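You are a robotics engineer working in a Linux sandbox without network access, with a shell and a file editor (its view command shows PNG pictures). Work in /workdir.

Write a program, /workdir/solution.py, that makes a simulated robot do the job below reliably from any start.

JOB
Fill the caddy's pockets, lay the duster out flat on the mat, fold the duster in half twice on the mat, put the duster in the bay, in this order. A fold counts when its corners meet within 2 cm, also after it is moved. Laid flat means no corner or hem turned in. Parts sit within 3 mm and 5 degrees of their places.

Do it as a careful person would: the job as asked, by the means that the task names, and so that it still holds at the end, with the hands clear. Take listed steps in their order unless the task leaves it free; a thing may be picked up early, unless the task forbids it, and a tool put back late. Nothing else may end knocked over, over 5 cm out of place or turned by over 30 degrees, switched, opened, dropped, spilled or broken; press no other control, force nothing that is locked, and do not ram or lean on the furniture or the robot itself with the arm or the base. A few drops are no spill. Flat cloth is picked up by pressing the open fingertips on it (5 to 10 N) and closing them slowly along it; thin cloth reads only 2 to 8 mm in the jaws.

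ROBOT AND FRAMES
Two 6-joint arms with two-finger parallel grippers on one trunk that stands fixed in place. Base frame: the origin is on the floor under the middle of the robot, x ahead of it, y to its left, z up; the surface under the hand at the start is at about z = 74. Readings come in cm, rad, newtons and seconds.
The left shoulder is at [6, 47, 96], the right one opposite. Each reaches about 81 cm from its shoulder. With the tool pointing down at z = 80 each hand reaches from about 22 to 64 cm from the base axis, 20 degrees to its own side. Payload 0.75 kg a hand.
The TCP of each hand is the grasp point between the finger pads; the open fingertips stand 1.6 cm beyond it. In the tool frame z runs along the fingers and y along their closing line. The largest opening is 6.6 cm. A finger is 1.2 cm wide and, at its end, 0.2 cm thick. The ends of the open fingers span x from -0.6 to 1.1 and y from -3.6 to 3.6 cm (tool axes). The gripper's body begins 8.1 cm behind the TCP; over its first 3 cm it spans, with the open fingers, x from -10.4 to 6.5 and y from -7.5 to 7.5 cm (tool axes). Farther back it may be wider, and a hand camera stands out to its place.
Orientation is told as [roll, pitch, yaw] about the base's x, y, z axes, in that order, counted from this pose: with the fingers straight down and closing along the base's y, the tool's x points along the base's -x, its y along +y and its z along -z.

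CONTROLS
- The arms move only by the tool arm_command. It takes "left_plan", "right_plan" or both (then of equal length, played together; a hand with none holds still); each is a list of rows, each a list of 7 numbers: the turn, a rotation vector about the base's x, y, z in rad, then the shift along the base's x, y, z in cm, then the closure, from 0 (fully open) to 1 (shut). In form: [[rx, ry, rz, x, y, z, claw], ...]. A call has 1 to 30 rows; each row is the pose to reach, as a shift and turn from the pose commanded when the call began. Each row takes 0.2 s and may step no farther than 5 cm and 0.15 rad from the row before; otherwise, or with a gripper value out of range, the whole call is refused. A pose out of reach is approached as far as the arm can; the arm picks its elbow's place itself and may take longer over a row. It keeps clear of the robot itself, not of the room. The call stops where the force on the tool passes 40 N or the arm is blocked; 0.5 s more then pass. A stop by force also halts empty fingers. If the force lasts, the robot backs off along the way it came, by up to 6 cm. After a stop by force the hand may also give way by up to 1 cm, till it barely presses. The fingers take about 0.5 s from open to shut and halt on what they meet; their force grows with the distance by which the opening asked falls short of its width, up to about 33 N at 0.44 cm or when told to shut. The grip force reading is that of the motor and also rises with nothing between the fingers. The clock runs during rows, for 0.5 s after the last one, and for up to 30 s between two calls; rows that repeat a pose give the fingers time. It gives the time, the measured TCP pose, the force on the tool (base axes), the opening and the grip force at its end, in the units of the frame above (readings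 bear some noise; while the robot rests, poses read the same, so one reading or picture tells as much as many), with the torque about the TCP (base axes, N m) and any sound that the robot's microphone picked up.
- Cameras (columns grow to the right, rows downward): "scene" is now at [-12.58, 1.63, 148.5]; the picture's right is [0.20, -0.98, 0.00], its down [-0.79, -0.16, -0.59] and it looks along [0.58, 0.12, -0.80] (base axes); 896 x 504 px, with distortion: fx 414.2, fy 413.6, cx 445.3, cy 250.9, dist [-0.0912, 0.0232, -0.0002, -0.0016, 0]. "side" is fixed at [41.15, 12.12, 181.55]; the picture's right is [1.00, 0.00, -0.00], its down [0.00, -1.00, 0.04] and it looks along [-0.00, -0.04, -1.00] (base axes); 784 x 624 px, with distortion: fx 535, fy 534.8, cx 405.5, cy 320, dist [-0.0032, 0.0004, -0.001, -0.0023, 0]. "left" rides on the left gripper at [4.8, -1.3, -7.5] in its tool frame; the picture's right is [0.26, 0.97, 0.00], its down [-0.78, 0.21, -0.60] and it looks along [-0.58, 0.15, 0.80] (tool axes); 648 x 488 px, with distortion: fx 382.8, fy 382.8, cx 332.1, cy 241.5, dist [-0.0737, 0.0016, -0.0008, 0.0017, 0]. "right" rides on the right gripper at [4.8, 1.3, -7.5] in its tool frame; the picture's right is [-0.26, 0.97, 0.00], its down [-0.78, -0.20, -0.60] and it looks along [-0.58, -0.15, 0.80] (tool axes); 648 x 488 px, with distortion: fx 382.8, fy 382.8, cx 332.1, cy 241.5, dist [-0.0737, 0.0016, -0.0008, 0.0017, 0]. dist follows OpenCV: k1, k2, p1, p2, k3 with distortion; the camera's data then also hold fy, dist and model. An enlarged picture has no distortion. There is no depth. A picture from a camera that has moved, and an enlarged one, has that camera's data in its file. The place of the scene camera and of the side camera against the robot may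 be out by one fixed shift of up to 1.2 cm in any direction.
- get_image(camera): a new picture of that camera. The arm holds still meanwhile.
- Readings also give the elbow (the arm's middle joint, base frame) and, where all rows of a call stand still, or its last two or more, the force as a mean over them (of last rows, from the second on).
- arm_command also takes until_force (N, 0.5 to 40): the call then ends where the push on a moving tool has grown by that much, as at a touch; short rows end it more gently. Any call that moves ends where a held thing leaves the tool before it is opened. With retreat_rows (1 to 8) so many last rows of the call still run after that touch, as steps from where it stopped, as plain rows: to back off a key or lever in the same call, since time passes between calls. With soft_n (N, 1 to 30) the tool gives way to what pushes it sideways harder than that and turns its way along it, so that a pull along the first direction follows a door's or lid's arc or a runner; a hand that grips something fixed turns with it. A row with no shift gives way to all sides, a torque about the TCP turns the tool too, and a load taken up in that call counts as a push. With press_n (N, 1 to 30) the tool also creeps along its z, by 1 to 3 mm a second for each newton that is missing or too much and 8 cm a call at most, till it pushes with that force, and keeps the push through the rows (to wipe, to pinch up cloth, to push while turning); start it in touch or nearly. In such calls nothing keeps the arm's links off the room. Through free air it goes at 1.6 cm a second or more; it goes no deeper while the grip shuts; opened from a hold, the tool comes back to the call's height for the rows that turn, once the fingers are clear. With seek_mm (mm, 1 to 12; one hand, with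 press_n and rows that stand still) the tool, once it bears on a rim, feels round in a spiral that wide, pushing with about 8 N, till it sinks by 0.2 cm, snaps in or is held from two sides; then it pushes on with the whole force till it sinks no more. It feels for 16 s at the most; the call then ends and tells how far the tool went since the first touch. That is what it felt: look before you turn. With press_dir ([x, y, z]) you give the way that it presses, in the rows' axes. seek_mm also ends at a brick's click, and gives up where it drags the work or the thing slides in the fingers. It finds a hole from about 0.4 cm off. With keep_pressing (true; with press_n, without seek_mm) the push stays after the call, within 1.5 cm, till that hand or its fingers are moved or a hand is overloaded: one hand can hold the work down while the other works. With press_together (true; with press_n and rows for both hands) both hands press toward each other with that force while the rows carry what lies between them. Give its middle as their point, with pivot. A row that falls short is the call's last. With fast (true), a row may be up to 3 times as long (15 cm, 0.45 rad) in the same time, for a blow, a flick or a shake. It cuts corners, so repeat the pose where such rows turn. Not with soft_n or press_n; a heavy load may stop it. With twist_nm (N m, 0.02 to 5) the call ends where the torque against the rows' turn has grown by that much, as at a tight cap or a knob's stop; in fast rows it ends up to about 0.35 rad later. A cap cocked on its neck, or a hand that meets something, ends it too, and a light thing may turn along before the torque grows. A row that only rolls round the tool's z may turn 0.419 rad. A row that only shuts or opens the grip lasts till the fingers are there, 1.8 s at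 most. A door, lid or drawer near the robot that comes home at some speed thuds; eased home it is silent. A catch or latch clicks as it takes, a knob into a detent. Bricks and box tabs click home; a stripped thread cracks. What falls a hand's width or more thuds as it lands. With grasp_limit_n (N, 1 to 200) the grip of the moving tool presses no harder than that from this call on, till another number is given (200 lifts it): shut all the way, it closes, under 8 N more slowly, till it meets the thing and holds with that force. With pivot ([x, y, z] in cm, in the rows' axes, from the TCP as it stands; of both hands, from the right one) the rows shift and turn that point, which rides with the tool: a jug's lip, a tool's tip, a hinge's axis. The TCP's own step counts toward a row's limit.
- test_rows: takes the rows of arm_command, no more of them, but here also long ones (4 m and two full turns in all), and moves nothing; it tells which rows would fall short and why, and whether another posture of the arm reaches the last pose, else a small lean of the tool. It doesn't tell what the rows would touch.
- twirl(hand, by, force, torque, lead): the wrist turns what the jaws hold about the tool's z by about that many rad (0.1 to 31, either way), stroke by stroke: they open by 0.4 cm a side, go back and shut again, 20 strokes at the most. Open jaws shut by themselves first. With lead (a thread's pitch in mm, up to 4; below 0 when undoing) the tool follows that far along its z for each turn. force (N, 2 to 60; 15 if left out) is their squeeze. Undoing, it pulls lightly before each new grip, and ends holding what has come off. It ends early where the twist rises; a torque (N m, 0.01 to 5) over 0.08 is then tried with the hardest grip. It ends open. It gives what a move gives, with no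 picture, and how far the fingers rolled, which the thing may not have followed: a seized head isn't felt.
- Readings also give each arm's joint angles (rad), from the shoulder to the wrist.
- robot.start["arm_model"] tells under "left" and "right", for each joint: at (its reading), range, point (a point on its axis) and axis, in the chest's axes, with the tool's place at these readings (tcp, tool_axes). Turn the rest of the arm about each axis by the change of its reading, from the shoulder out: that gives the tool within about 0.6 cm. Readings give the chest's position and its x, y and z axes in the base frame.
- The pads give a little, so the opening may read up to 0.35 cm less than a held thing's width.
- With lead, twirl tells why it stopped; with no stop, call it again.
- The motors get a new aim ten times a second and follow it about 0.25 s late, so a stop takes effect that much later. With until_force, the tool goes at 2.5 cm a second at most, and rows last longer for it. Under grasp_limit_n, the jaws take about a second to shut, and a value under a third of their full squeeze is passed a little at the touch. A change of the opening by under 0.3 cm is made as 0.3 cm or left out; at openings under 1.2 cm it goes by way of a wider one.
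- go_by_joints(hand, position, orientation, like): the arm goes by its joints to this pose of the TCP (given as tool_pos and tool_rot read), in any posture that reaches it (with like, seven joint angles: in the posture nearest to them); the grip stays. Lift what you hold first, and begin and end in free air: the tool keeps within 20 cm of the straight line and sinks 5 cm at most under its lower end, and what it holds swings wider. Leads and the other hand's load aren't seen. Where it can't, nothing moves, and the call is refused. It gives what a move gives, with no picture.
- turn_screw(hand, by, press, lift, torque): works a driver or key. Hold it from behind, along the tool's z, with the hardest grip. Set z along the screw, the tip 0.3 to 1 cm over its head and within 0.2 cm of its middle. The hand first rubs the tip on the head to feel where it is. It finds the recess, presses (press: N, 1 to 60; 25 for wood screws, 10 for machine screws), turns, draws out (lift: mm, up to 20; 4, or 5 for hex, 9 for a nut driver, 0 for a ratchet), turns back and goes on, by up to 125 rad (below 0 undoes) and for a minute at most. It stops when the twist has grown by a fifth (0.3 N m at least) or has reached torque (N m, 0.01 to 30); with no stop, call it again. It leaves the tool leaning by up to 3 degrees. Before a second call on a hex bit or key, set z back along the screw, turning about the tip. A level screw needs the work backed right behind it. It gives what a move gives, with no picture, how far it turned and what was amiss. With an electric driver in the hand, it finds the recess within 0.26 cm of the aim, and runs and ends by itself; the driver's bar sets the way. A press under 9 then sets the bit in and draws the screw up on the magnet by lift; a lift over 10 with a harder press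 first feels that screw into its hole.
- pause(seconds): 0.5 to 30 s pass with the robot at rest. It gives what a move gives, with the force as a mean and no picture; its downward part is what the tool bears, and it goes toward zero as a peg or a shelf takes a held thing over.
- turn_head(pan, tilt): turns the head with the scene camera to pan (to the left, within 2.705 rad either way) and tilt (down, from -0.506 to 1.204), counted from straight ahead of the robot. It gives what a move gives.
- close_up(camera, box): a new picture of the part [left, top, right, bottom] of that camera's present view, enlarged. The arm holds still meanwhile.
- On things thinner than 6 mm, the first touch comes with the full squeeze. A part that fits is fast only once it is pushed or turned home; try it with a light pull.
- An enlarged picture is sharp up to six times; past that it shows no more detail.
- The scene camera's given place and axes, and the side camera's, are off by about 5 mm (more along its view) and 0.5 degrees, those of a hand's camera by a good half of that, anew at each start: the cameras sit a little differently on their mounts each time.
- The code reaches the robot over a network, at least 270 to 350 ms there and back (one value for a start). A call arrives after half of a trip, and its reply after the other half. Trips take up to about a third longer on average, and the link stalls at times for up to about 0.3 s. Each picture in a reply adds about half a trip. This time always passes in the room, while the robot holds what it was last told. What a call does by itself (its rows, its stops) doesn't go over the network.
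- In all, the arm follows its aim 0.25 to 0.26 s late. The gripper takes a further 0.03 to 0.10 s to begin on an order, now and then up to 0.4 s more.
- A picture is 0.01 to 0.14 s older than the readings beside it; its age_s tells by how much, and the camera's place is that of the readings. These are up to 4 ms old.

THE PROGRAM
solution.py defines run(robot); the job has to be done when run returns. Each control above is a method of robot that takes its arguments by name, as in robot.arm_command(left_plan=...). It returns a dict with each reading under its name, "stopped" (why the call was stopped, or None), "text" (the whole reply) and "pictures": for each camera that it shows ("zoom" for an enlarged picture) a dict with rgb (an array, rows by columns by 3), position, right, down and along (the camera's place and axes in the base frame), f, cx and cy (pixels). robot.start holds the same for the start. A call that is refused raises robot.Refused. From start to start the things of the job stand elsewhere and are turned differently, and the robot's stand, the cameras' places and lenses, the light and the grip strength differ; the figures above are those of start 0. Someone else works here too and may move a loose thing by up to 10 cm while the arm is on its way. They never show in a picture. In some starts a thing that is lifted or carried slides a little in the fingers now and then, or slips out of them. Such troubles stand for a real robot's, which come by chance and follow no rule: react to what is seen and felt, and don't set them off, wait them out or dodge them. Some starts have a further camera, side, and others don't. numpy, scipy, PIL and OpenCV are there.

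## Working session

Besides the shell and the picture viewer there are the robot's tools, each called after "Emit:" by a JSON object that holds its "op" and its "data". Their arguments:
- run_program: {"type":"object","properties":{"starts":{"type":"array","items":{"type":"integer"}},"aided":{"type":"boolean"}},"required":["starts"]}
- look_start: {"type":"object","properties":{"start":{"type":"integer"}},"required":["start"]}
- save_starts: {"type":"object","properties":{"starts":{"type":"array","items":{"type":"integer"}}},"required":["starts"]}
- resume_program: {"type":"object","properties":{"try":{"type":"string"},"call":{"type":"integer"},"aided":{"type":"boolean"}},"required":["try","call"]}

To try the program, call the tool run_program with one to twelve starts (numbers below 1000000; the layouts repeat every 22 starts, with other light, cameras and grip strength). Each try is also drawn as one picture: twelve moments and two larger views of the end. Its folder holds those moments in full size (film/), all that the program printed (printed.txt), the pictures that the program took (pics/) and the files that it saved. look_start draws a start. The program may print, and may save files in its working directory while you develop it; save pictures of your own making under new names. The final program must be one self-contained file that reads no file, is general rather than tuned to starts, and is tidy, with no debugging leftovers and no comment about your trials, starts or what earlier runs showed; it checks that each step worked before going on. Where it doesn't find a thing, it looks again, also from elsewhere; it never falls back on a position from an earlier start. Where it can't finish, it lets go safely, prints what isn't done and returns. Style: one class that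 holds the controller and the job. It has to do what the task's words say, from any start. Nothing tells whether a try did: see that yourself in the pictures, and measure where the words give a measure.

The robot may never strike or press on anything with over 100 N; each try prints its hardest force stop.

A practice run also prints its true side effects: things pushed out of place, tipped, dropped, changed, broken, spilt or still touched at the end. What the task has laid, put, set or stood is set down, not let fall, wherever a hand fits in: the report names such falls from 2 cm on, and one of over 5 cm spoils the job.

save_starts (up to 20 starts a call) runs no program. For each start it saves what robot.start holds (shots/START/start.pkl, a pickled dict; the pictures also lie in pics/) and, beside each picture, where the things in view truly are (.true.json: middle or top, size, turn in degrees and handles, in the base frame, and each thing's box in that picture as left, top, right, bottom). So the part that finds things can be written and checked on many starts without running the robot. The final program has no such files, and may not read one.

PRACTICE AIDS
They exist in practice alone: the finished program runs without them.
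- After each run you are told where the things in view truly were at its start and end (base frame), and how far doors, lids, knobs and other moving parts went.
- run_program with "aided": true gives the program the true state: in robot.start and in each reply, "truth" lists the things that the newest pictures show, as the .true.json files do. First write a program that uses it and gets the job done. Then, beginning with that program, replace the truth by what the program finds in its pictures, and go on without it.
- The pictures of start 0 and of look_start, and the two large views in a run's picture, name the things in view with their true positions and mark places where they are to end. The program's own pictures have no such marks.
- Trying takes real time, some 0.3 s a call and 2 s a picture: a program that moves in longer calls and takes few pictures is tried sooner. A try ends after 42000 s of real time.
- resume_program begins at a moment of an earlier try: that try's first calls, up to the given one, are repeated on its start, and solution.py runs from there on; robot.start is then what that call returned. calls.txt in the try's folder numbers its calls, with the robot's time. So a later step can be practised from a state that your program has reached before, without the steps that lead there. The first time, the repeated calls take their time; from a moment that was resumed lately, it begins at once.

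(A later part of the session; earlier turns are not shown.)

```bash
cd /workdir; cat src/f_duster.py
```

```text
    # ------------------------------------------------------------ handling cloth

    first_force, hem_along, nip_gate, fold_bias = 4, 3.3, 0.2, {LEFT: 0.45, RIGHT: 0.45}

    def tip(self, hand):
        place, axes = self.pose(hand)
        return place + tip_offset(axes)

    def is_clear(self, place, axes, gap):
        """Whether the gripper keeps off the table, the robot's deck and the back of the bench."""
        points = body(place, axes, gap)
        x, height = points[:, 0], points[:, 2] - TABLE
        base = min(norm(points[:, :2] - arm.shoulder[:2]).min() for arm in self.arms.values())
        return not (np.any(height[16:] < 0.7) or np.any((x < 18.3) & (height < 9.5)) or base < 11.8
                    or np.any((x > self.mat.centre[0] + 22 + 0.3 * height) & (height < 28)))

    def stance(self, hand, spot, yaw, lean=0.0, gap=4.5, roll=0.0):
        """A pose with the fingertips at the spot, leaning as near to the given angle as can be."""
        blocks = [block for block in self.blocks() if block[2] > FLOOR]
        for tried in sorted(np.arange(-0.5, 0.78, 0.06), key=lambda angle: abs(angle - lean)):
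            pose = tip_pose(spot, tool_axes(yaw, tried, roll))
            if reaches(self.arms[hand], *pose) and self.is_clear(*pose, gap) and clearance(body(*pose, gap), blocks) > 0.8:
                return pose
        return None

    def reaching(self, hand, spot, height, axes, ahead=(1.0, 0.0)):
        """A pose with the fingertips at the spot. As far as need be, they tip ahead or away from the shoulder."""
        spot = at_height(spot, height)
        out = unit((spot - self.arms[hand].shoulder)[:2])
        twist = wrap(heading(out) - heading(-across(axes[:2, 1])))
        for short, (tip, tilt, share) in product(np.arange(0, 30, 1.5), WAYS_TO_REACH):
            tipped = turn(level(-tilt * across(out))) @ turn(level(-tip * across(ahead))) @ about_z(share * twist) @ axes
            pose = tip_pose(spot - level(short * out), tipped)
            if reaches(self.arms[hand], *pose) and self.is_clear(*pose, 0.0):
                return pose
        return self.goal(hand)

    def carry(self, paths, speed=14.0, **options):
        """Lead the fingertips through waypoints (spot, height, axes)."""
        return self.travel({hand: [self.reaching(hand, *point) for point in path] for hand, path in paths.items()},
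                           speed=speed, **options)

    def lay_down(self, paths, speed=14.0):
        """Carry the fingertips down through waypoints, making up on the way for how high they really are."""
        for points in zip(*paths.values()):
            poses = {hand: self.reaching(hand, *point) for hand, point in zip(paths, points)}
            self.travel({hand: [(place + (self.goal(hand)[0] - self.pose(hand)[0]) * UP, axes)]
                         for hand, (place, axes) in poses.items()}, speed=speed)

    def correct(self, poses, deeper=0.0):
        """Add what the tools lack of these poses to their command."""
        paths = {}
        for hand, (place, axes) in poses.items():
            now, goal = self.pose(hand), self.goal(hand)
            paths[hand] = [(goal[0] + place - now[0] - deeper * UP, axes @ now[1].T @ goal[1])]
        self.travel(paths, speed=6, rest=1)

    def come_down(self, poses, gap, clear=8.0):
        """Bring open fingers over these poses, and gently down into them."""
        paths = {}
        for hand, (place, axes) in poses.items():
            start = self.goal(hand)[0]
            paths[hand] = [(np.r_[start[:2], max(start[2], place[2] + clear)],), (place + clear * UP, axes, gap),
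                           (place + 1.5 * UP,)]
        self.travel(paths, rest=1)
        self.correct(poses, -0.6)
        self.correct(poses)

    def gather(self, slides, **options):
        """Shut the fingers slowly along the cloth, while each hand slides as given."""
        paths = {}
        for hand, slide in slides.items():
            place, gap = self.goal(hand)[0], self.gap[hand]
            steps = [gap] * (4 if options else 1) + list(np.arange(gap - 0.65, 1.6, -0.65)) + [1.3, 0.55, 0.0]
            paths[hand] = [(place + slide * (1 - step / gap), None, step) for step in steps]
        if not self.travel(paths, **options):
            self.travel({hand: [(None, None, 0.0)] for hand in slides}, rest=2)

    def holds_cloth(self, hand):
        return self.opening(hand) > 0.08

    def take_up(self, hands):
        """Raise a pinch a little, and grip anew where the fingers have jammed short of full force."""
        low = {hand: self.pose(hand)[0] for hand in hands}
        self.travel({hand: [(self.goal(hand)[0] + 2.8 * UP,)] for hand in hands}, speed=8, rest=1)
        for hand in hands:
            self.aim[hand][0][2] = self.reading(hand)[0][2] + 0.7
        for _ in range(3):
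            weak = [hand for hand in hands if self.holds_cloth(hand) and self.state[hand + "_grasp_force"] < 12]
            if not weak:
                break
            self.travel({hand: [(low[hand] + 0.3 * UP,), (), (None, None, 1.3), (None, None, 0.0), self.goal(hand)]
                         for hand in weak}, rest=1)

    def pinch(self, poses, gap=4.5, inward=None):
        """Press the open fingertips on the cloth and pinch it up. True if every hand has it.

        Of two hands, each keeps its inner finger still, so that they don't pull against one another.
        A hand that comes up empty tries again, harder, and a little nearer to the inward point.
        """
        middle, empty = np.mean([place for place, _ in poses.values()], 0), dict(poses)
        for force in (self.first_force, 7, 9):
            self.come_down(empty, gap)
            self.gather({hand: level(axes[:, 1]) * (axes[:, 1] @ unit(level(middle - place))) * (gap / 2 - 0.1)
                         for hand, (place, axes) in empty.items()}, press_n=force, press_dir=[0, 0, -1])
            self.take_up(empty)
            empty = {hand: (place if inward is None else place + level(unit(inward - place[:2])), axes)
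                     for hand, (place, axes) in empty.items() if not self.holds_cloth(hand)}
            if not empty:
                break
        return all(map(self.holds_cloth, poses))

    def straddle(self, hand, pose, gap):
        """Shut the fingers on what stands up between them, without pressing on the cloth below."""
        self.come_down({hand: pose}, gap, 5.0)
        self.gather({hand: 0.0})
        self.take_up([hand])

    def nip(self, hand, spot, yaw, slide=0.0, floor=0.0):
        """Rest the wide-open fingers lightly on folded cloth and gather it up. True if they have all its layers."""
        pose = self.stance(hand, at_height(spot, floor + 0.4), yaw, gap=WIDE_GAP, roll=0.015 * slide)
        if pose is None:
            return False
        self.come_down({hand: pose}, WIDE_GAP, 6.0)
        self.gather({hand: level(slide * across(toward(yaw)))}, press_n=3, press_dir=[0, 0, -1])
        self.take_up([hand])
        if self.opening(hand) < self.nip_gate:
            self.put_back(hand)
            return False
        return True

    def draw_along(self, hand, spot, shift, floor=0.0):
        """Press the shut fingers on the cloth and draw it along as it lies. False if that is out of reach."""
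        shoulder = self.arms[hand].shoulder[:2]
        farthest = max((spot, spot + shift), key=lambda point: norm(point - shoulder))
        pose = self.stance(hand, at_height(farthest, floor + 0.4), heading(farthest - shoulder), gap=0.0)
        if pose is None:
            return False
        self.come_down({hand: (pose[0] + level(spot - farthest), pose[1])}, 0.0, 5.0)
        self.travel({hand: [(), (), (), (self.goal(hand)[0] + level(shift + 0.4 * unit(shift)),)]},
                    speed=7, rest=1, press_n=3, press_dir=[0, 0, -1])
        self.aim[hand] = self.reading(hand)
        self.park(hand)
        return True

    def smooth_out(self, sweeps, further=0.0):
        """Set pinches down and open the fingers along the cloth, so that it lies flat again."""
        self.correct({hand: (self.pose(hand)[0] + (TABLE + 0.15 - self.tip(hand)[2]) * UP, self.pose(hand)[1])
                      for hand in sweeps}, 0.3)
        self.travel({hand: [(self.goal(hand)[0] + level(sweep), None, 4.5)] for hand, sweep in sweeps.items()}, rows=4, rest=1)
        if further:
            self.travel({hand: [(self.goal(hand)[0] + [0, further * SIDE[hand], 0],)] for hand in sweeps}, speed=6, rest=1)
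        self.park(*sweeps)

    def put_back(self, *hands):
        self.smooth_out({hand: np.zeros(2) for hand in hands})

    def let_go(self, hands, sweep):
        """Open the fingers and draw them out of a crease, tipping it over."""
        paths = {}
        for hand in hands:
            place = self.goal(hand)[0]
            paths[hand] = [(None, None, 2.0), (place + 1.3 * UP,), (place + np.r_[sweep, 1.8], None, 3.0),
                           (place + np.r_[1.2 * sweep, 7],)]
        self.travel(paths, speed=8)
        self.park(*hands)

    # ------------------------------------------------------------ opening the duster

    def see_duster(self):
        """The duster's outline and shape from an enlarged picture, looking round for it if need be."""
        bench, region = square(self.mat.centre, [25, 62]), square(self.work_centre(False), [25, 30])
        for _ in range(3):
            duster = find_duster(self.scene(at_height(region, 0.0)), bench)
            if duster and duster.whole:
                break
            duster = find_duster(self.scene(), bench)
            if duster:
                region = square(duster.centre, 27)
        return duster

    def work_centre(self, on_mat=True):
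        """The place for the open duster that both arms reach best: wholly on the mat, or anywhere near it."""
        room = np.full(2, MAT_HALF - CLOTH / 2 - 1.5) if on_mat else np.array([5.5, 14.0])
        return np.clip([43.5, 0.0], self.mat.centre - room, self.mat.centre + room)

    def pinch_near(self, hand, duster, tip, yaw, lean=0.0, within=1.5, room=0.95):
        """The best pinch at a tip of the outline, with both fingertips this far on the cloth, and its cost."""
        offsets = np.mgrid[-7:7.1:0.35, -7:7.1:0.35].reshape(2, -1).T
        middles = tip.spot + offsets[depth_in(duster.outline, tip.spot + offsets) > room + 0.3]
        parallax = np.clip(4 * tip.rough - 0.6, 0, 1.5) * unit(tip.spot - duster.view.place[:2])
        options = []
        for change in np.linspace(-within, within, 13):
            ends = square([0, 0], [0.6, 2.1], yaw + change)
            depth = depth_in(duster.outline, middles + np.vstack([ends, ends + parallax])[:, None]).min(0)
            costs = norm(middles - tip.spot) + 6 * np.maximum(room - depth, 0)
            if len(costs):
                options.append((costs.min() + 3 * abs(change) / (1 + within), middles[costs.argmin()], yaw + change))
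        for cost, middle, facing in sorted(options, key=lambda option: option[0]):
            pose = self.stance(hand, at_height(middle, 0.3), facing, lean)
            if pose:
                return Bag(pose=pose, cost=cost)
        return None

    def pinch_pair(self, duster, tips, **options):
        """Pinches for both hands at two tips, or None. They close along their line if there is room for it."""
        line = np.pi / 2 + wrap(heading(tips[LEFT].spot - tips[RIGHT].spot) - np.pi / 2)
        if abs(line - np.pi / 2) > 1.9:
            return None
        for facing, lean in ((False, 0.0), (True, 0.3), (True, 0.7)):
            grips = {hand: self.pinch_near(hand, duster, tips[hand], line - np.pi * ((hand == LEFT) if facing else 0.5),
                                           lean, **options) for hand in SIDE}
            if all(grips.values()):
                left, right = (grip.pose for grip in grips.values())
                if cdist(body(*left, 4.5), body(*right, 4.5)).min() > 3 and (facing or norm(left[0] - right[0]) > 21):
                    return Bag(poses={LEFT: left, RIGHT: right}, facing=facing, costs=[grip.cost for grip in grips.values()])
        return None

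    def hem_pinches(self, duster, shape):
        """Pinches on the near hem of a duster that is mostly open, just in from its corners, or None."""
        if duster.area < 0.76 * CLOTH ** 2 or shape.skew > 0.35 or shape.sides[1] < CLOTH - 3:
            return None
        tips = {}
        for hand, corner in ((LEFT, 1), (RIGHT, 2)):
            along = unit(shape.corners[3 - corner] - shape.corners[corner])
            axes = np.array([along, SIDE[hand] * across(along)])
            near = duster.outline[norm(duster.outline - shape.corners[corner]) < shape.blunt[corner] + 3]
            tips[hand] = Bag(spot=((near @ axes.T).min(0) + [self.hem_along, 1.1]) @ axes, rough=0.0)
        return self.pinch_pair(duster, tips, within=0.4, room=0.3)

    def best_pair(self, duster, tips, whim):
        """The best two-handed pass that the arms can make, or None. With some whim it isn't always the same."""
        pairs = [(pair_merit(duster, a, b) + whim * self.dice.random(), a, b)
                 for a, b in permutations(tips, 2) if norm(a.spot - b.spot) > 14]
        best = None
        for merit, a, b in sorted(pairs, key=lambda pair: -pair[0])[:24]:
            hold = self.pinch_pair(duster, {LEFT: a, RIGHT: b}) if best is None or merit > best.merit else None
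            if hold:
                hold.merit = merit - 0.02 * sum(max(cost - 3.5, 0) for cost in hold.costs)
                hold.way = np.sign((duster.centre - a.spot) @ across(a.spot - b.spot))
                if best is None or hold.merit > best.merit:
                    best = hold
        return best

    def best_single(self, duster, tips):
        """The tip that is most likely a corner, as a hand and its pinch."""
        for tip in sorted(tips, key=lambda tip: -tip.odds - 0.02 * norm(tip.spot - duster.centre)):
            for hand in SIDE:
                grip = self.pinch_near(hand, duster, tip, heading(tip.spot - self.arms[hand].shoulder[:2]))
                if grip:
                    return hand, grip.pose
        return None

    def apart(self, hold, lines):
        """Waypoints for both hands at the ends of level lines (centre, height, and heading if not along y)."""
        paths, lean = {hand: [] for hand in SIDE}, float(np.interp(hold.width, [12, 22], [0.75, 0.3]))
        for (centre, height, *line), hand in product(lines, SIDE):
            line = line[0] if line else np.pi / 2
            axes = tool_axes(line - np.pi * (hand == LEFT), lean) if hold.facing else tool_axes(line - np.pi / 2)
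            paths[hand].append((centre + SIDE[hand] * hold.width / 2 * toward(line), height, axes))
        return paths

    def hand_span(self):
        return float(norm(self.tip(LEFT) - self.tip(RIGHT)))

    def hang_between(self, hold, centre, height, **options):
        """Lift what both hands hold, and swing it square to the robot."""
        left, right = self.tip(LEFT)[:2], self.tip(RIGHT)[:2]
        start, twist = (left + right) / 2, wrap(heading(left - right) - np.pi / 2)
        hold.width = self.hand_span() + 0.8
        self.carry(self.apart(hold, [(start + part ** 2 * (centre - start), part * height, np.pi / 2 + twist * (1 - part ** 2))
                                     for part in np.linspace(0.25, 1, 4)]), **options)

    def pull_taut(self, hold, centre, height):
        """Draw the hands apart till the cloth holds them back."""
        while hold.width < 42 and hold.width - self.hand_span() < 1.7 and all(map(self.holds_cloth, SIDE)):
            hold.width += 2.0
            self.carry(self.apart(hold, [(centre, height)]), rest=1)
        hold.width = self.hand_span() + 0.8

    def spread(self, duster, hold, way, on_mat):
        """Hang the duster between both hands and lay it down, moving this way along x."""
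        if not self.pinch(hold.poses, 4.5 if hold.facing else 4.3, duster.centre):
            self.put_back(*SIDE)
            return
        way = np.array([way, 0])
        self.hang_between(hold, self.work_centre(False) - 8 * way, 30.0)
        self.pull_taut(hold, self.work_centre(False) - 8 * way, 30.0)
        end = self.work_centre(on_mat) + (CLOTH / 2 - (6.0 if hold.facing else 1.8)) * way
        end[1] = max(end[1], self.mat.centre[1] - 25 + hold.width / 2)
        self.laid = [end + [0, side * hold.width / 2] for side in (1, -1)]
        self.carry(self.apart(hold, [(end - 31 * way, 28.0)]), rest=3)
        self.lay_down(self.apart(hold, [(end - 17 * way, 15.0), (end - 4.5 * way, 4.2)]))
        hold.width -= 0.0 if hold.facing else min(2.4, hold.width - 17.5)
        self.lay_down(self.apart(hold, [(end, 1.0)]))
        if hold.facing:
            self.smooth_out({hand: 2.6 * way for hand in SIDE})
        else:
            self.smooth_out({hand: 0.8 * way + [0, 2 * SIDE[hand]] for hand in SIDE}, 1.5)

    def trail(self, duster, hand, pose):
        """Hang the duster from one pinch, so that it untwists, and trail it across the bench."""
        if not self.pinch({hand: pose}, inward=duster.centre):
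            self.park(hand)
            return
        start, end = self.work_centre(False) + {LEFT: [[1, -16], [-6, 22]], RIGHT: [[11, 14], [-10, -12]]}[hand]
        axes = tool_axes(heading(start - self.arms[hand].shoulder[:2]))
        self.carry({hand: [(self.tip(hand), 15.0, pose[1]), ((self.tip(hand)[:2] + start) / 2, 36.0, axes),
                           (start, 36.0, axes)]}, speed=16)
        self.lay_down({hand: [(start + part * (end - start), height, axes)
                              for part, height in ((0.5, 19.0), (0.9, 4.5), (1.0, 1.5))]})
        self.smooth_out({hand: 1.5 * unit(end - start)})
        self.laid = [end, end]

    def bend_back(self, shape, corner):
        """Grip a corner that stands up by its faces and bend it the other way, so that it stays flat."""
        inward, options = bisector(shape, corner), []
        spot = shape.corners[corner] + 1.9 * inward
        for hand, side in product(SIDE, (1, -1)):
            yaw, shoulder = heading(side * across(inward)), self.arms[hand].shoulder[:2]
            pose, twist = self.stance(hand, at_height(spot, 0.45), yaw, gap=5.0), abs(wrap(yaw - heading(spot - shoulder)))
            if pose and twist < 2.2:
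                options.append((twist + 3 * abs(pose[1][2, 0]) + 0.05 * norm(spot + 12 * inward - shoulder), hand, pose))
        if not options:
            return False
        _, hand, pose = min(options, key=itemgetter(0))
        self.straddle(hand, pose, 5.0)
        if not self.holds_cloth(hand):
            self.park(hand)
            return True
        for stroke in (((2, 6), (8, 6), (12, 2), (13, 0.7)), ((9, 5), (3, 4.5), (-0.5, 2), (-0.5, 0.8))):
            points = [(spot + reach * inward, height, pose[1]) for reach, height in stroke]
            self.carry({hand: points[:-1]}, speed=12)
            self.lay_down({hand: points[-1:]}, 6)
        self.let_go([hand], -1.5 * inward)
        return True

    def open_further(self, duster, passes):
        """One pass toward a flat duster, chosen by how it lies and by the passes before it. Its kind.

        A corner or hem that is tucked under stays so until the duster has been turned over.
        """
        shape, kinds = duster.shape, [kind for kind, _ in passes]
        corner = standing_corner(duster, shape)
        if corner is not None and "bend" not in kinds[-1:] and self.bend_back(shape, corner):
            return "bend"
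        circling = len(kinds) >= 9 and "rough" not in kinds[-9:]
        hold = None if circling or self.laid is None else self.hem_pinches(duster, shape)
        if hold:
            trailing = cdist(shape.corners, np.linspace(*self.laid, 20)).min(1) > 15
            tucked = np.any(shape.blunt[trailing] > 1.15) and kinds[-1:] != ["turn"]
            turning = tucked or [kind for kind in kinds if kind != "bend"][-2:] == ["hem", "hem"]
            self.spread(duster, hold, 1 if turning else -1, not turning)
            return "turn" if turning else "hem"
        areas = [area for _, area in passes[-3:]]
        stuck = len(areas) == 3 and duster.area < min(areas[0] + 20, 0.7 * CLOTH ** 2) and "trail" not in kinds[-3:]
        tips = outline_tips(duster, self.laid)
        hold = None if stuck or self.laid is None else self.best_pair(duster, tips, 0.1 * min(kinds[-3:].count("rough"), 2))
        if hold:
            self.spread(duster, hold, hold.way, False)
            return "rough"
        single = self.best_single(duster, tips)
        if single:
            self.trail(duster, *single)
        return "trail"

    def draw_onto_mat(self, shape):
        """Draw the flat duster to its place by a spot near its leading hem, chosen so that it ends square."""
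        rim = square([0, 0], CLOTH / 2 - 2.3)
        options = []
        for home in np.linspace(rim, np.roll(rim, -1, 0), 6, endpoint=False).reshape(-1, 2):
            arm = about_z(shape.yaw)[:2, :2] @ home
            shift = self.work_centre() + home - shape.centre - arm
            yaw = shape.yaw + across(arm) @ shift / (arm @ arm + 125 + norm(shift) * norm(arm) / 2)
            options.append((10 * abs(yaw) - 3 * unit(arm) @ unit(shift), shape.centre + arm, shift))
        return any(self.draw_along(LEFT if spot[1] + shift[1] / 2 > 0 else RIGHT, spot, shift)
                   for _, spot, shift in sorted(options, key=itemgetter(0))[:6])

    def lay_flat(self):
        """Open the duster pass by pass till it lies flat on the mat. The pinches for its first fold, or None."""
        passes, draws = [], 0
        while self.has_time():
            duster = self.see_duster()
            if duster is None:
                return None
            if is_flat(duster.shape):
                poses = self.first_fold_pinches(duster.shape)
                if poses:
                    return poses
                draws += 1
                if draws % 4 and self.draw_onto_mat(duster.shape):
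                    continue
            passes.append((self.open_further(duster, passes), duster.area))
        return None

    def has_time(self):
        return self.state["t"] < TIME_LIMIT

    # ------------------------------------------------------------ folding

    def is_on_mat(self, shape):
        return bool(np.abs((shape.corners - self.mat.centre) @ about_z(self.mat.yaw)[:2, :2]).max() < MAT_HALF + 0.5)

    def first_fold_pinches(self, shape):
        """Pinches at both ends of the flat duster's middle line, or None if it doesn't lie right."""
        if not self.is_on_mat(shape) or abs(shape.yaw) > 0.35:
            return None
        ends = {LEFT: shape.corners[:2].mean(0), RIGHT: shape.corners[2:].mean(0)}
        line = heading(ends[LEFT] - ends[RIGHT])
        spots = {hand: ends[hand] - 2.2 * SIDE[hand] * toward(line) - self.fold_bias[hand] * across(toward(line)) for hand in SIDE}
        poses = {hand: self.stance(hand, at_height(spots[hand], 0.3), line - np.pi * (hand == LEFT), 0.3) for hand in SIDE}
        return poses if all(poses.values()) else None

    def fold_lengthwise(self, poses):
        """Hang the duster from its middle line and lay it down with the crease toward the robot."""
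        if not self.pinch(poses):
            self.put_back(*SIDE)
            return
        hold, end = Bag(facing=True), np.array([max(self.mat.centre[0] - 14, 34.0), self.work_centre()[1]])
        self.hang_between(hold, end + [19, 0], 15.5, speed=10, rest=3)
        self.lay_down(self.apart(hold, [(end + [back, 0], height)
                                        for back, height in ((14, 11.5), (8, 9.5), (1.5, 4.5), (0, 3.2), (0, 1.0))]), 10)
        self.let_go(SIDE, np.array([-3.5, 0]))
        self.laid = [end + [0, side * hold.width / 2] for side in (1, -1)]

    def packet_path(self, hand, end, yaw, points, slant=0.0):
        """Waypoints that lead a packet by its crease to an end, from points (distance before it, height, roll)."""
        trail = across(toward(yaw))
        return {hand: [(end + back * trail, height, tool_axes(yaw, 0.0, roll) @ about_z(slant), -SIDE[hand] * trail)
                       for back, height, roll in points]}

    def lay_packet(self, hand, slant=0.4):
        """Hang the packet up and lay it on the mat, slanting, so that its lowest corner trails under the others."""
        end = np.maximum(self.mat.centre - [7.5, 11.5], [40, 2 if hand == LEFT else -30])
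        self.carry({hand: [(self.tip(hand), 11.0, self.goal(hand)[1]), *self.packet_path(hand, end, 0.2, [(22, 16.0, 0)], slant)[hand]]},
                   speed=10, rest=3)
        self.lay_down(self.packet_path(hand, end, 0.2, ((19, 12.5, 0.18), (7, 8.5, 0.42), (1.5, 3.4, 0.6), (0, 1.2, 0.6)), slant), 10)
        self.laid = [end + [side * CLOTH / 4, 0] for side in (1, -1)]

    def fold_across(self, strip):
        """Fold the strip in half toward the caddy.

        Only at the crease does a plain pinch take both layers. So a ridge is raised there first;
        it runs across the strip, and the fingers then gather it at the strip's middle.
        """
        hand = LEFT if strip.centre[1] > 0 else RIGHT
        crease, ahead = strip.corners[1:3].mean(0), toward(strip.yaw)
        pose = self.stance(hand, at_height(crease + 1.2 * ahead, 0.3), strip.yaw, gap=WIDE_GAP)
        if pose and self.pinch({hand: pose}, WIDE_GAP, strip.centre):
            self.travel({hand: [(pose[0] + 4 * UP,), (pose[0] + 0.5 * UP,), (None, None, 2.0), (pose[0] + 6 * UP,)]}, speed=9)
            if self.nip(hand, crease + 8 * ahead, strip.yaw):
                self.lay_packet(hand)
                self.let_go([hand], np.array([0, -3.0]))
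                return
        self.park(hand)

    def see_shape(self):
        duster = self.see_duster()
        return duster and duster.shape

    def fold_twice(self):
        """Lay the duster flat and fold it, beginning anew where a fold goes wrong. The packet's shape, or None."""
        for poses in iter(self.lay_flat, None):
            self.fold_lengthwise(poses)
            shape = self.see_shape()
            for _ in range(3):
                if not (shape and is_strip(shape) and self.is_on_mat(shape)):
                    break
                self.fold_across(shape)
                shape = self.see_shape()
                if shape and is_packet(shape) and self.is_on_mat(shape):
                    return shape
        return None

    # ------------------------------------------------------------ stowing

    def bay_centre(self):
        return placed(self.caddy, [BAY_MIDDLE, 0, 0])[:2]

    def scoop(self, packet, hand=RIGHT, floor=0.0):
        """Grip the packet at its last crease: one finger pins it while the other slides in from beside it."""
        spot = packet.corners[2:].mean(0) + about_z(packet.yaw)[:2, :2] @ [0.7, 4.8 - WIDE_GAP / 2]
        return self.nip(hand, spot, packet.yaw, WIDE_GAP / 2, floor)

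    def lay_in_bay(self, packet):
        """Lead the packet low over the bench, so that its layers keep together, and into the bay."""
        yaw, start = heading(self.caddy[1][:, 0]), self.tip(RIGHT)[:2]
        end = self.bay_centre() + about_z(yaw)[:2, :2] @ [1.3, -4.3]
        self.carry({RIGHT: [(start + [0.2 * (end[0] - start[0]), -3], 4.0, tool_axes(packet.yaw, 0.0, 0.3), (0, 1)),
                            ([end[0], max(start[1] - 14, end[1] + 25)], 6.0, tool_axes(yaw, 0.0, 0.6), (0, 1))]}, speed=10)
        self.lay_down(self.packet_path(RIGHT, end, yaw, ((20, 7.0, 0.6), (8, 7.0, 0.6), (2.5, 4.6, 0.6), (0, 1.7, 0.6))), 9)
        self.let_go([RIGHT], -2.0 * across(toward(yaw)))

    def see_in_bay(self):
        """The duster in the bay as the hand's camera shows it, or None."""
        bay, yaw = self.bay_centre(), heading(self.caddy[1][:, 0])
        self.move(RIGHT, *self.viewpoint(RIGHT, bay), FULL_GAP, speed=22, rest=3)
        duster = find_duster(self.glance(RIGHT), square(bay + toward(yaw), BAY_HALF + 2, yaw), FLOOR + 0.4)
        self.park(RIGHT)
        return duster

    def is_stowed(self):
        """Whether the folded duster lies within the bay."""
        duster = self.see_in_bay()
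        if duster is None:
            return False
        over = np.abs((duster.outline - self.bay_centre()) @ self.caddy[1][:2, :2]) - BAY_HALF
        return over.max() < 0.5 and is_packet(duster.shape)

    def stow(self, shape):
        """Put the packet in the bay, taking it up again while it stays folded. True once it lies there."""
        for _ in range(4):
            if self.locate_caddy() and self.scoop(shape):
                self.lay_in_bay(shape)
                if self.is_stowed():
                    return True
            shape = self.see_shape()
            if not (shape and is_packet(shape)):
                break
        return False

    # ------------------------------------------------------------ the whole job

    def prepare(self):
        """Level the scene camera and calibrate both arms on the mat."""
        self.park(LEFT, RIGHT)
        if not self.find_table():
            return False
        for hand in (RIGHT, LEFT):
            calibrated = self.calibrate(hand)
            self.park(hand)
            if not calibrated:
                return False
        return True

    def work(self):
        """Do the steps in their order, and tell what is left undone."""
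        if not self.prepare():
            return ["all of the job: the mat wasn't seen well enough"]
        undone_steps = [] if self.fill_caddy() else ["filling the caddy's pockets"]
        if self.caddy is None:
            return ["all of the job: the caddy wasn't found"]
        for packet in iter(self.fold_twice, None):
            if self.stow(packet):
                return undone_steps
        return undone_steps + ["laying the duster flat, folding it and putting it in the bay"]
```

```bash
cd /workdir; cat src/d_ctrl.py; cat src/b_cloth.py
```

```text
# ---------------------------------------------------------------- the job

class CaddyJob:
    """The controller of the two arms and the cameras, and the job that they do."""

    def __init__(self, robot):
        self.robot = robot
        self.state = robot.start
        chest = np.array(self.state["chest position"], float)
        self.arms = {hand: arm_shape(self.state["arm_model"][hand], chest, SIDE[hand]) for hand in SIDE}
        self.aim = {hand: self.reading(hand) for hand in SIDE}
        self.gap = {hand: self.state[hand + "_opening"] for hand in SIDE}
        self.frame = {name: view_of(picture) for name, picture in self.state["pictures"].items()}
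        self.scene_fix = (np.eye(3), np.zeros(3))
        self.shots = {hand: [] for hand in SIDE}
        self.mat = None
        self.caddy = None
        self.found = {}
        self.doubted = set()
        self.handled = Counter()
        self.laid = None
        self.dice = np.random.default_rng(0)

    # ------------------------------------------------------------ moving

    def call(self, control, **arguments):
        reply = getattr(self.robot, control)(**arguments)
        if "left_tool_pos" in reply:
            self.state = reply
        return reply

    def note(self, text):
        print(text)

    def reading(self, hand):
        return (np.array(self.state[hand + "_tool_pos"], float),
                Rotation.from_euler("xyz", self.state[hand + "_tool_rot"]).as_matrix() @ DOWNWARD)

    def pose(self, hand):
        """Where the tool really is."""
        return true_pose(self.arms[hand], *self.reading(hand))

    def goal(self, hand):
        """Where the tool is told to be; it trails this by friction and load."""
        return true_pose(self.arms[hand], *self.aim[hand])

    def opening(self, hand):
        return self.state[hand + "_opening"]

    def travel(self, paths, speed=18.0, rows=1, rest=0, **options):
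        """Lead hands through waypoints (place, axes, gap); None keeps a value. True unless stopped."""
        route = [{hand: (*self.goal(hand), self.gap[hand]) for hand in paths}]
        for points in zip(*paths.values()):
            ends = {hand: [old if new is None else new for old, new in zip(route[-1][hand], (*point, None, None, None))]
                    for hand, point in zip(paths, points)}
            route += rows_between(self.arms, route[-1], ends, speed * ROW_TIME, 0.13, rows)
        plan, last = [], {hand: (*self.aim[hand], self.gap[hand]) for hand in paths}
        for row in route[1:]:
            ends = {hand: (*motor_pose(self.arms[hand], place, axes), gap) for hand, (place, axes, gap) in row.items()}
            plan += rows_between(self.arms, last, ends, 4.9, 0.146, 1)
            last = ends
        plan += plan[-1:] * rest
        return all(self.play(plan[first:first + 30], options) for first in range(0, len(plan), 30))

    def play(self, rows, options):
        plans = {hand + "_plan": [] for hand in rows[0]}
        for row in rows:
            for hand, (place, axes, gap) in row.items():
                change = np.r_[turn_of(axes @ self.aim[hand][1].T), place - self.aim[hand][0]]
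                plans[hand + "_plan"].append([*change.tolist(), float(np.clip(1 - gap / FULL_GAP, 0, 1))])
        reply = self.call("arm_command", **plans, **options)
        stopped = reply["stopped"] or "out of reach" in reply["text"]
        if stopped:
            self.call("pause", seconds=0.5)
        for hand, (place, axes, gap) in rows[-1].items():
            self.aim[hand] = self.reading(hand) if stopped else (place, axes)
            self.gap[hand] = gap
        return not stopped

    def move(self, hand, place=None, axes=None, gap=None, **options):
        return self.travel({hand: [(place, axes, gap)]}, **options)

    def shift(self, hand, offset, **options):
        return self.move(hand, self.goal(hand)[0] + offset, **options)

    def making_up(self, hand, pose):
        """The command for a pose, with what the tool now lacks of its command added."""
        now, goal = self.pose(hand), self.goal(hand)
        return goal[0] + pose[0] - now[0], pose[1] @ now[1].T @ goal[1]

    def steer(self, hand, pose, **options):
        return self.move(hand, *self.making_up(hand, pose), rest=1, **options)

    def park(self, *hands):
        """Take hands up and out of the scene camera's view of the table."""
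        paths = {}
        for hand in hands:
            place, axes = self.goal(hand)
            home = self.arms[hand].shoulder + [24.0, 6.0 * SIDE[hand], 6.0]
            above = np.r_[place[:2], max(place[2], TABLE + 15)]
            paths[hand] = [(above, axes), (), (home, tool_axes(0.0), FULL_GAP)]
        self.travel(paths, speed=22, rest=1)
        for hand in hands:
            if norm(self.reading(hand)[0] - self.aim[hand][0]) > 1.2:
                self.call("pause", seconds=0.5)
                self.aim[hand] = self.reading(hand)

    # ------------------------------------------------------------ looking

    def grab(self, camera, box=None):
        if box is None:
            self.frame[camera] = view_of(self.call("get_image", camera=camera)["pictures"][camera])
            return self.frame[camera]
        return view_of(self.call("close_up", camera=camera, box=box)["pictures"]["zoom"])

    def levelled(self, view):
        rotation, shift = self.scene_fix
        return posed(view, view.place + shift, rotation @ view.axes)

    def scene(self, points=None):
        """A picture of the scene camera: all of its view, or enlarged round these points."""
        if points is None:
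            return self.levelled(self.grab("scene"))
        whole = self.levelled(self.frame["scene"])
        pixels = project(whole, points).reshape(-1, 2)
        size = np.array(whole.rgb.shape[1::-1])
        low = np.clip(pixels.min(0), 0, size - 40)
        high = np.clip(pixels.max(0), low + 39, size)
        return self.levelled(self.grab("scene", [int(value) for value in np.r_[low, high]]))

    def shoot(self, hand):
        return Bag(view=self.grab(hand), reading=self.reading(hand))

    def glance(self, hand):
        return hand_view(self.arms[hand], self.shoot(hand))

    # ------------------------------------------------------------ calibrating

    def find_table(self):
        """Face the mat and level the scene camera on it."""
        for pan, tilt in ((-0.1, 0.9), (0.4, 0.8), (-0.6, 0.8), (0.0, 0.6)):
            self.call("turn_head", pan=pan, tilt=tilt)
            self.call("pause", seconds=0.5)
            self.mat = find_mat(self.scene())
            if self.mat is None:
                continue
            view = self.scene(at_height(square(self.mat.centre, 22), 0.0))
            found = align_to_mat(view, self.mat, at_height(self.mat.centre, 0.0), True)
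            if found:
                self.scene_fix = (found[0].axes @ view.axes.T, found[0].place - view.place)
                return True
        return False

    def mat_viewpoints(self, hand, count):
        """Poses, as unlike one another as can be, from which the hand's camera sees the mat."""
        arm, rng, poses = self.arms[hand], np.random.default_rng(0), []
        for _ in range(4000):
            place = at_height(self.mat.centre + rng.uniform([-22, -40], [12, 40]), rng.uniform(17, 27))
            axes = tool_axes(heading(place - arm.shoulder) + rng.uniform(-1.3, 1.3), rng.uniform(-0.3, 0.7))
            sight = axes @ [-0.45, 0, 0.89]
            spot = place[:2] - sight[:2] * (place[2] - TABLE + 3) / sight[2]
            if (np.abs(spot - self.mat.centre).max() < 14 and place[0] > 27 and place[1] * SIDE[hand] > -14
                    and reaches(arm, place, axes, 1.5)):
                poses.append((place, axes))
        angles = np.array([inverse(arm, *pose) for pose in poses]) * [2, 1, 1, 1, 1, 0.6]
        chosen = [int(norm(angles - np.median(angles, 0)).argmin())]
        while len(chosen) < count:
            chosen.append(int(norm(angles[:, None] - angles[chosen]).min(1).argmax()))
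        order = chosen[:1]
        while len(order) < count:
            order.append(min(set(chosen) - set(order), key=lambda k: norm(angles[k] - angles[order[-1]])))
        return [poses[k] for k in order]

    def refit_arm(self, hand):
        """Find the joint offsets, base shift and camera mount that explain all pictures of the mat."""
        arm, shots = self.arms[hand], self.shots[hand]
        doubt = np.repeat([0.04, 0.04, 0.9, 0.3, 0.006], 3)

        def residuals(errors):
            parts = [errors / doubt]
            for shot in shots:
                view = hand_view(arm, shot, errors)
                parts += [turn_of(view.axes @ shot.true.axes.T) / 0.0015, (view.place - shot.true.place) / 0.06]
            return np.concatenate(parts)

        fit = least_squares(residuals, arm.errors, loss="soft_l1", f_scale=2.0, x_scale=doubt)
        arm.errors = fit.x
        return float(np.median(np.abs(fit.fun[15:])))

    def calibrate(self, hand):
        arm = self.arms[hand]
        for place, axes in self.mat_viewpoints(hand, 8):
            self.move(hand, place, axes, FULL_GAP, speed=22, rest=3)
            shot = self.shoot(hand)
            found = align_to_mat(hand_view(arm, shot), self.mat, self.pose(hand)[0], len(self.shots[hand]) < 3)
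            if found:
                shot.true = found[0]
                self.shots[hand].append(shot)
                spread = self.refit_arm(hand)
        return len(self.shots[hand]) >= 5 and spread < 1.5


# ---------------------------------------------------------------- the duster

CLOTH = 29.3
TIME_LIMIT = 3000.0
WIDE_GAP = 6.5
OUTLINE_STEP = 0.25
WAYS_TO_REACH = sorted(product(np.arange(0, 0.8, 0.075), np.arange(0, 1.1, 0.06), (0, 0.1, 0.25)),
                       key=lambda way: np.dot(way, [0.45, 1, 3]))
CORNER_WEIGHTS = [4.0, 0.8, -0.9, -3.0, -2.0, 1.9, -3.2]


def yellowness(view):
    red, green, blue = np.moveaxis(colours(view).smooth, -1, 0)
    return (np.minimum(red, green) - blue - 1.5 * np.maximum(0.68 * red - green, 0)) / (red + green + blue + 25)


def find_duster(view, region, height=0.2):
    """The largest yellow patch within these corners, as an even, counter-clockwise outline at this height."""
    score = yellowness(view)
    inside = np.zeros(score.shape, np.uint8)
    rim = np.linspace(region, np.roll(region, -1, 0), 12, axis=1).reshape(-1, 2)
    cv2.fillPoly(inside, [project(view, at_height(rim, 1.0)).astype(np.int32)], 1)
    labels, count = ndimage.label((score > 0.095) & (inside > 0))
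    if not count:
        return None
    patch = labels == np.bincount(labels[labels > 0]).argmax()
    mask = ndimage.binary_dilation(patch, iterations=4) & (score > 0.45 * np.median(score[patch]))
    pixels = max(cv2.findContours(mask.astype(np.uint8), cv2.RETR_EXTERNAL, cv2.CHAIN_APPROX_NONE)[0], key=len)[:, 0]
    spots = ndimage.gaussian_filter1d(on_level(view, pixels, height)[:, :2], 1.5, axis=0, mode="wrap")
    area = cv2.contourArea(spots.astype(np.float32), True)
    if abs(area) < 60:
        return None
    spots = np.vstack([spots, spots[:1]])[::int(np.sign(area))]
    run = np.r_[0, np.cumsum(norm(np.diff(spots, axis=0)))]
    outline = np.stack([np.interp(np.arange(0, run[-1], OUTLINE_STEP), run, row) for row in spots.T], -1)
    moments = cv2.moments(outline.astype(np.float32))
    return Bag(outline=outline, area=abs(area), view=view, whole=bool(in_picture(view, pixels).all()),
               shape=fit_shape(outline), centre=np.array([moments["m10"], moments["m01"]]) / moments["m00"])


def depth_in(outline, points):
    """How far plane points lie inside an outline; below zero outside."""
    flat = np.reshape(points, (-1, 2))
    distances = cdist(flat, outline)
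    nearest = distances.argmin(1)
    inward = across(np.roll(outline, -2, 0) - np.roll(outline, 2, 0))[nearest]
    return (distances.min(1) * np.sign(np.sum((flat - outline[nearest]) * inward, -1))).reshape(np.shape(points)[:-1])


def bends(outline, reach):
    """How far the outline turns left at each point, between chords of this length."""
    steps = int(round(reach / OUTLINE_STEP))
    before, after = outline - np.roll(outline, steps, 0), np.roll(outline, -steps, 0) - outline
    return np.arctan2(np.sum(across(before) * after, -1), np.sum(before * after, -1))


def bulge(outline, first, last):
    """How far the outline strays from its chord between two of its points."""
    run = np.roll(outline, -first, 0)[:(last - first) % len(outline) + 1]
    return float(np.abs((run - run[0]) @ across(unit(run[-1] - run[0]))).max())


def cloth_near(duster, spot, radius, step):
    """Pixels of the cloth round a spot, clear of its outline."""
    offsets = np.mgrid[-radius:radius:step, -radius:radius:step].reshape(2, -1).T
    points = spot + offsets[norm(offsets) < radius]
    depth = depth_in(duster.outline, points)
    return project(duster.view, at_height(points[depth >= min(0.35, depth.max())], 0.2))


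def lightness(view):
    smooth = colours(view).smooth
    return cv2.GaussianBlur(np.log(smooth[..., 0] + smooth[..., 1] + 10), (0, 0), 0.6)


def outline_tips(duster, laid):
    """The points of the outline, each with the odds that it is one of the duster's own corners.

    A corner is crisp and evenly lit, and lies far from where the duster was last held. The end of
    a fold is blunt, has a grey sheen, or has an inner edge running into it.
    """
    outline, light = duster.outline, lightness(duster.view)
    slope, yellow = np.hypot(*np.gradient(light)), yellowness(duster.view)
    whole = cloth_near(duster, duster.centre, 20, 0.7)
    plain_slope, plain_yellow = (np.median(sample(image, whole, 0)) for image in (slope, yellow))
    trailing = np.zeros(len(outline)) if laid is None else cdist(outline, np.linspace(*laid, 30)).min(1)
    fine, middle = bends(outline, 0.5), bends(outline, 2.0)
    sharp = bends(outline, 0.75) + middle
    tips = []
    for index in np.nonzero((sharp == ndimage.maximum_filter1d(sharp, 19, mode="wrap")) & (middle > 0.5))[0]:
        close, wide = (cloth_near(duster, outline[index], radius, 0.2) for radius in (2.0, 4.0))
        rough = np.ptp(np.percentile(sample(light, wide, 0), [3, 97]))
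        signs = [min(fine[index], 1.3), min(middle[index], 1.6),
                 np.log(np.percentile(sample(slope, close, 0), 97) / plain_slope + 0.01),
                 1 - np.percentile(sample(yellow, close, 0), 5) / plain_yellow, rough,
                 trailing[index] / max(trailing.max(), 1), 1]
        tips.append(Bag(index=int(index), spot=outline[index], rough=rough, signs=signs,
                        odds=float(1 / (1 + np.exp(-np.dot(CORNER_WEIGHTS, signs))))))
    return tips


def pair_merit(duster, a, b):
    """What a pass from two tips is worth: most when they are the ends of one hem."""
    length = norm(a.spot - b.spot)
    strays = min(bulge(duster.outline, a.index, b.index), bulge(duster.outline, b.index, a.index))
    hem = np.exp(-(strays / 2.0) ** 2) * min(length / 27, 1) ** 2 * (length < CLOTH + 2)
    both, neither = a.odds * b.odds, (1 - a.odds) * (1 - b.odds)
    return (both * (0.85 + 0.15 * hem if length < CLOTH + 2 else 0.55)
            + (1 - both - neither) * (0.3 + 0.4 * hem) + neither * 0.15)


def fit_rectangle(outline):
    """The rectangle that follows most of an outline."""
    centre, size, angle = cv2.minAreaRect(outline.astype(np.float32))
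    yaw = wrap(np.radians(angle), np.pi / 2)
    size = size if abs(wrap(np.radians(angle), np.pi)) <= np.pi / 4 else size[::-1]
    a = least_squares(lambda a: (np.abs((outline - a[:2]) @ about_z(a[4])[:2, :2]) - a[2:4]).max(1),
                      np.r_[centre, np.array(size) / 2, yaw], loss="soft_l1", f_scale=0.15).x
    return Bag(centre=a[:2], size=2 * a[2:4], yaw=a[4])


def fit_side(outline, start, end):
    """The line, as a point and a direction, that the outline follows midway between these two points."""
    along = (outline - start) @ unit(end - start) / norm(end - start)
    aside = (outline - start) @ across(unit(end - start))
    near = (np.abs(along - 0.5) < 0.34) & (np.abs(aside) < 4)
    if near.sum() >= 8:
        line = least_squares(lambda a: a[0] + a[1] * along[near] - aside[near], [0, 0], loss="soft_l1", f_scale=0.15).x
        start, end = np.array([start, end]) + np.cumsum(line)[:, None] * across(unit(end - start))
    return start, unit(end - start)


def fit_shape(outline):
    """The four straight sides of an outline. Corners run far left, near left, near right, far right."""
    shape = fit_rectangle(outline)
    box = square(shape.centre, shape.size / 2, shape.yaw)
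    lines = [fit_side(outline, *ends) for ends in zip(box, np.roll(box, -1, 0))]
    shape.corners = np.array([a + u * np.linalg.lstsq(np.stack([u, -v], 1), b - a, rcond=None)[0][0]
                              for (a, u), (b, v) in zip(lines[-1:] + lines[:-1], lines)])
    sides = np.roll(shape.corners, -1, 0) - shape.corners
    shape.sides, shape.blunt = norm(sides), cdist(shape.corners, outline).min(1)
    shape.skew = float(np.abs(np.sum(unit(sides) * unit(np.roll(sides, 1, 0)), 1)).max())
    shape.stray = float(np.abs(np.min([(outline - a) @ across(u) for a, u in lines], 0)).max())
    return shape


def has_shape(shape, depth, width, within):
    """Whether a shape is a whole rectangle of about this size along x and along y."""
    errors = np.r_[shape.sides - [depth, width, depth, width], shape.blunt, shape.stray, 7 * shape.skew]
    return bool(np.abs(errors).max() < within)


def is_flat(shape):
    return has_shape(shape, CLOTH, CLOTH, 1.15)


def is_strip(shape):
    return has_shape(shape, CLOTH / 2, CLOTH, 1.8)


def is_packet(shape):
    return has_shape(shape, CLOTH / 2 + 0.5, CLOTH / 2, 2.6)


def bisector(shape, corner):
    """The way from a corner into the shape."""
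    return unit(unit(np.roll(shape.corners, -corner, 0)[[1, -1]] - shape.corners[corner]).sum(0))


def standing_corner(duster, shape):
    """Which corner of an otherwise open duster stands up, as its shaded face shows, or None."""
    if np.abs(shape.sides - CLOTH).max() > 1.6 or np.sort(shape.blunt)[1] > 1.15:
        return None
    light = lightness(duster.view)
    plain = np.median(sample(light, cloth_near(duster, duster.centre, 20, 0.7), 0))
    for corner in np.argsort(-shape.blunt):
        near = cloth_near(duster, shape.corners[corner] + (shape.blunt[corner] + 0.8) * bisector(shape, corner), 2.6, 0.15)
        if 1.15 <= shape.blunt[corner] < 3.2 and np.percentile(sample(light, near, 0), 2) < plain - 0.08:
            return int(corner)
    return None
```

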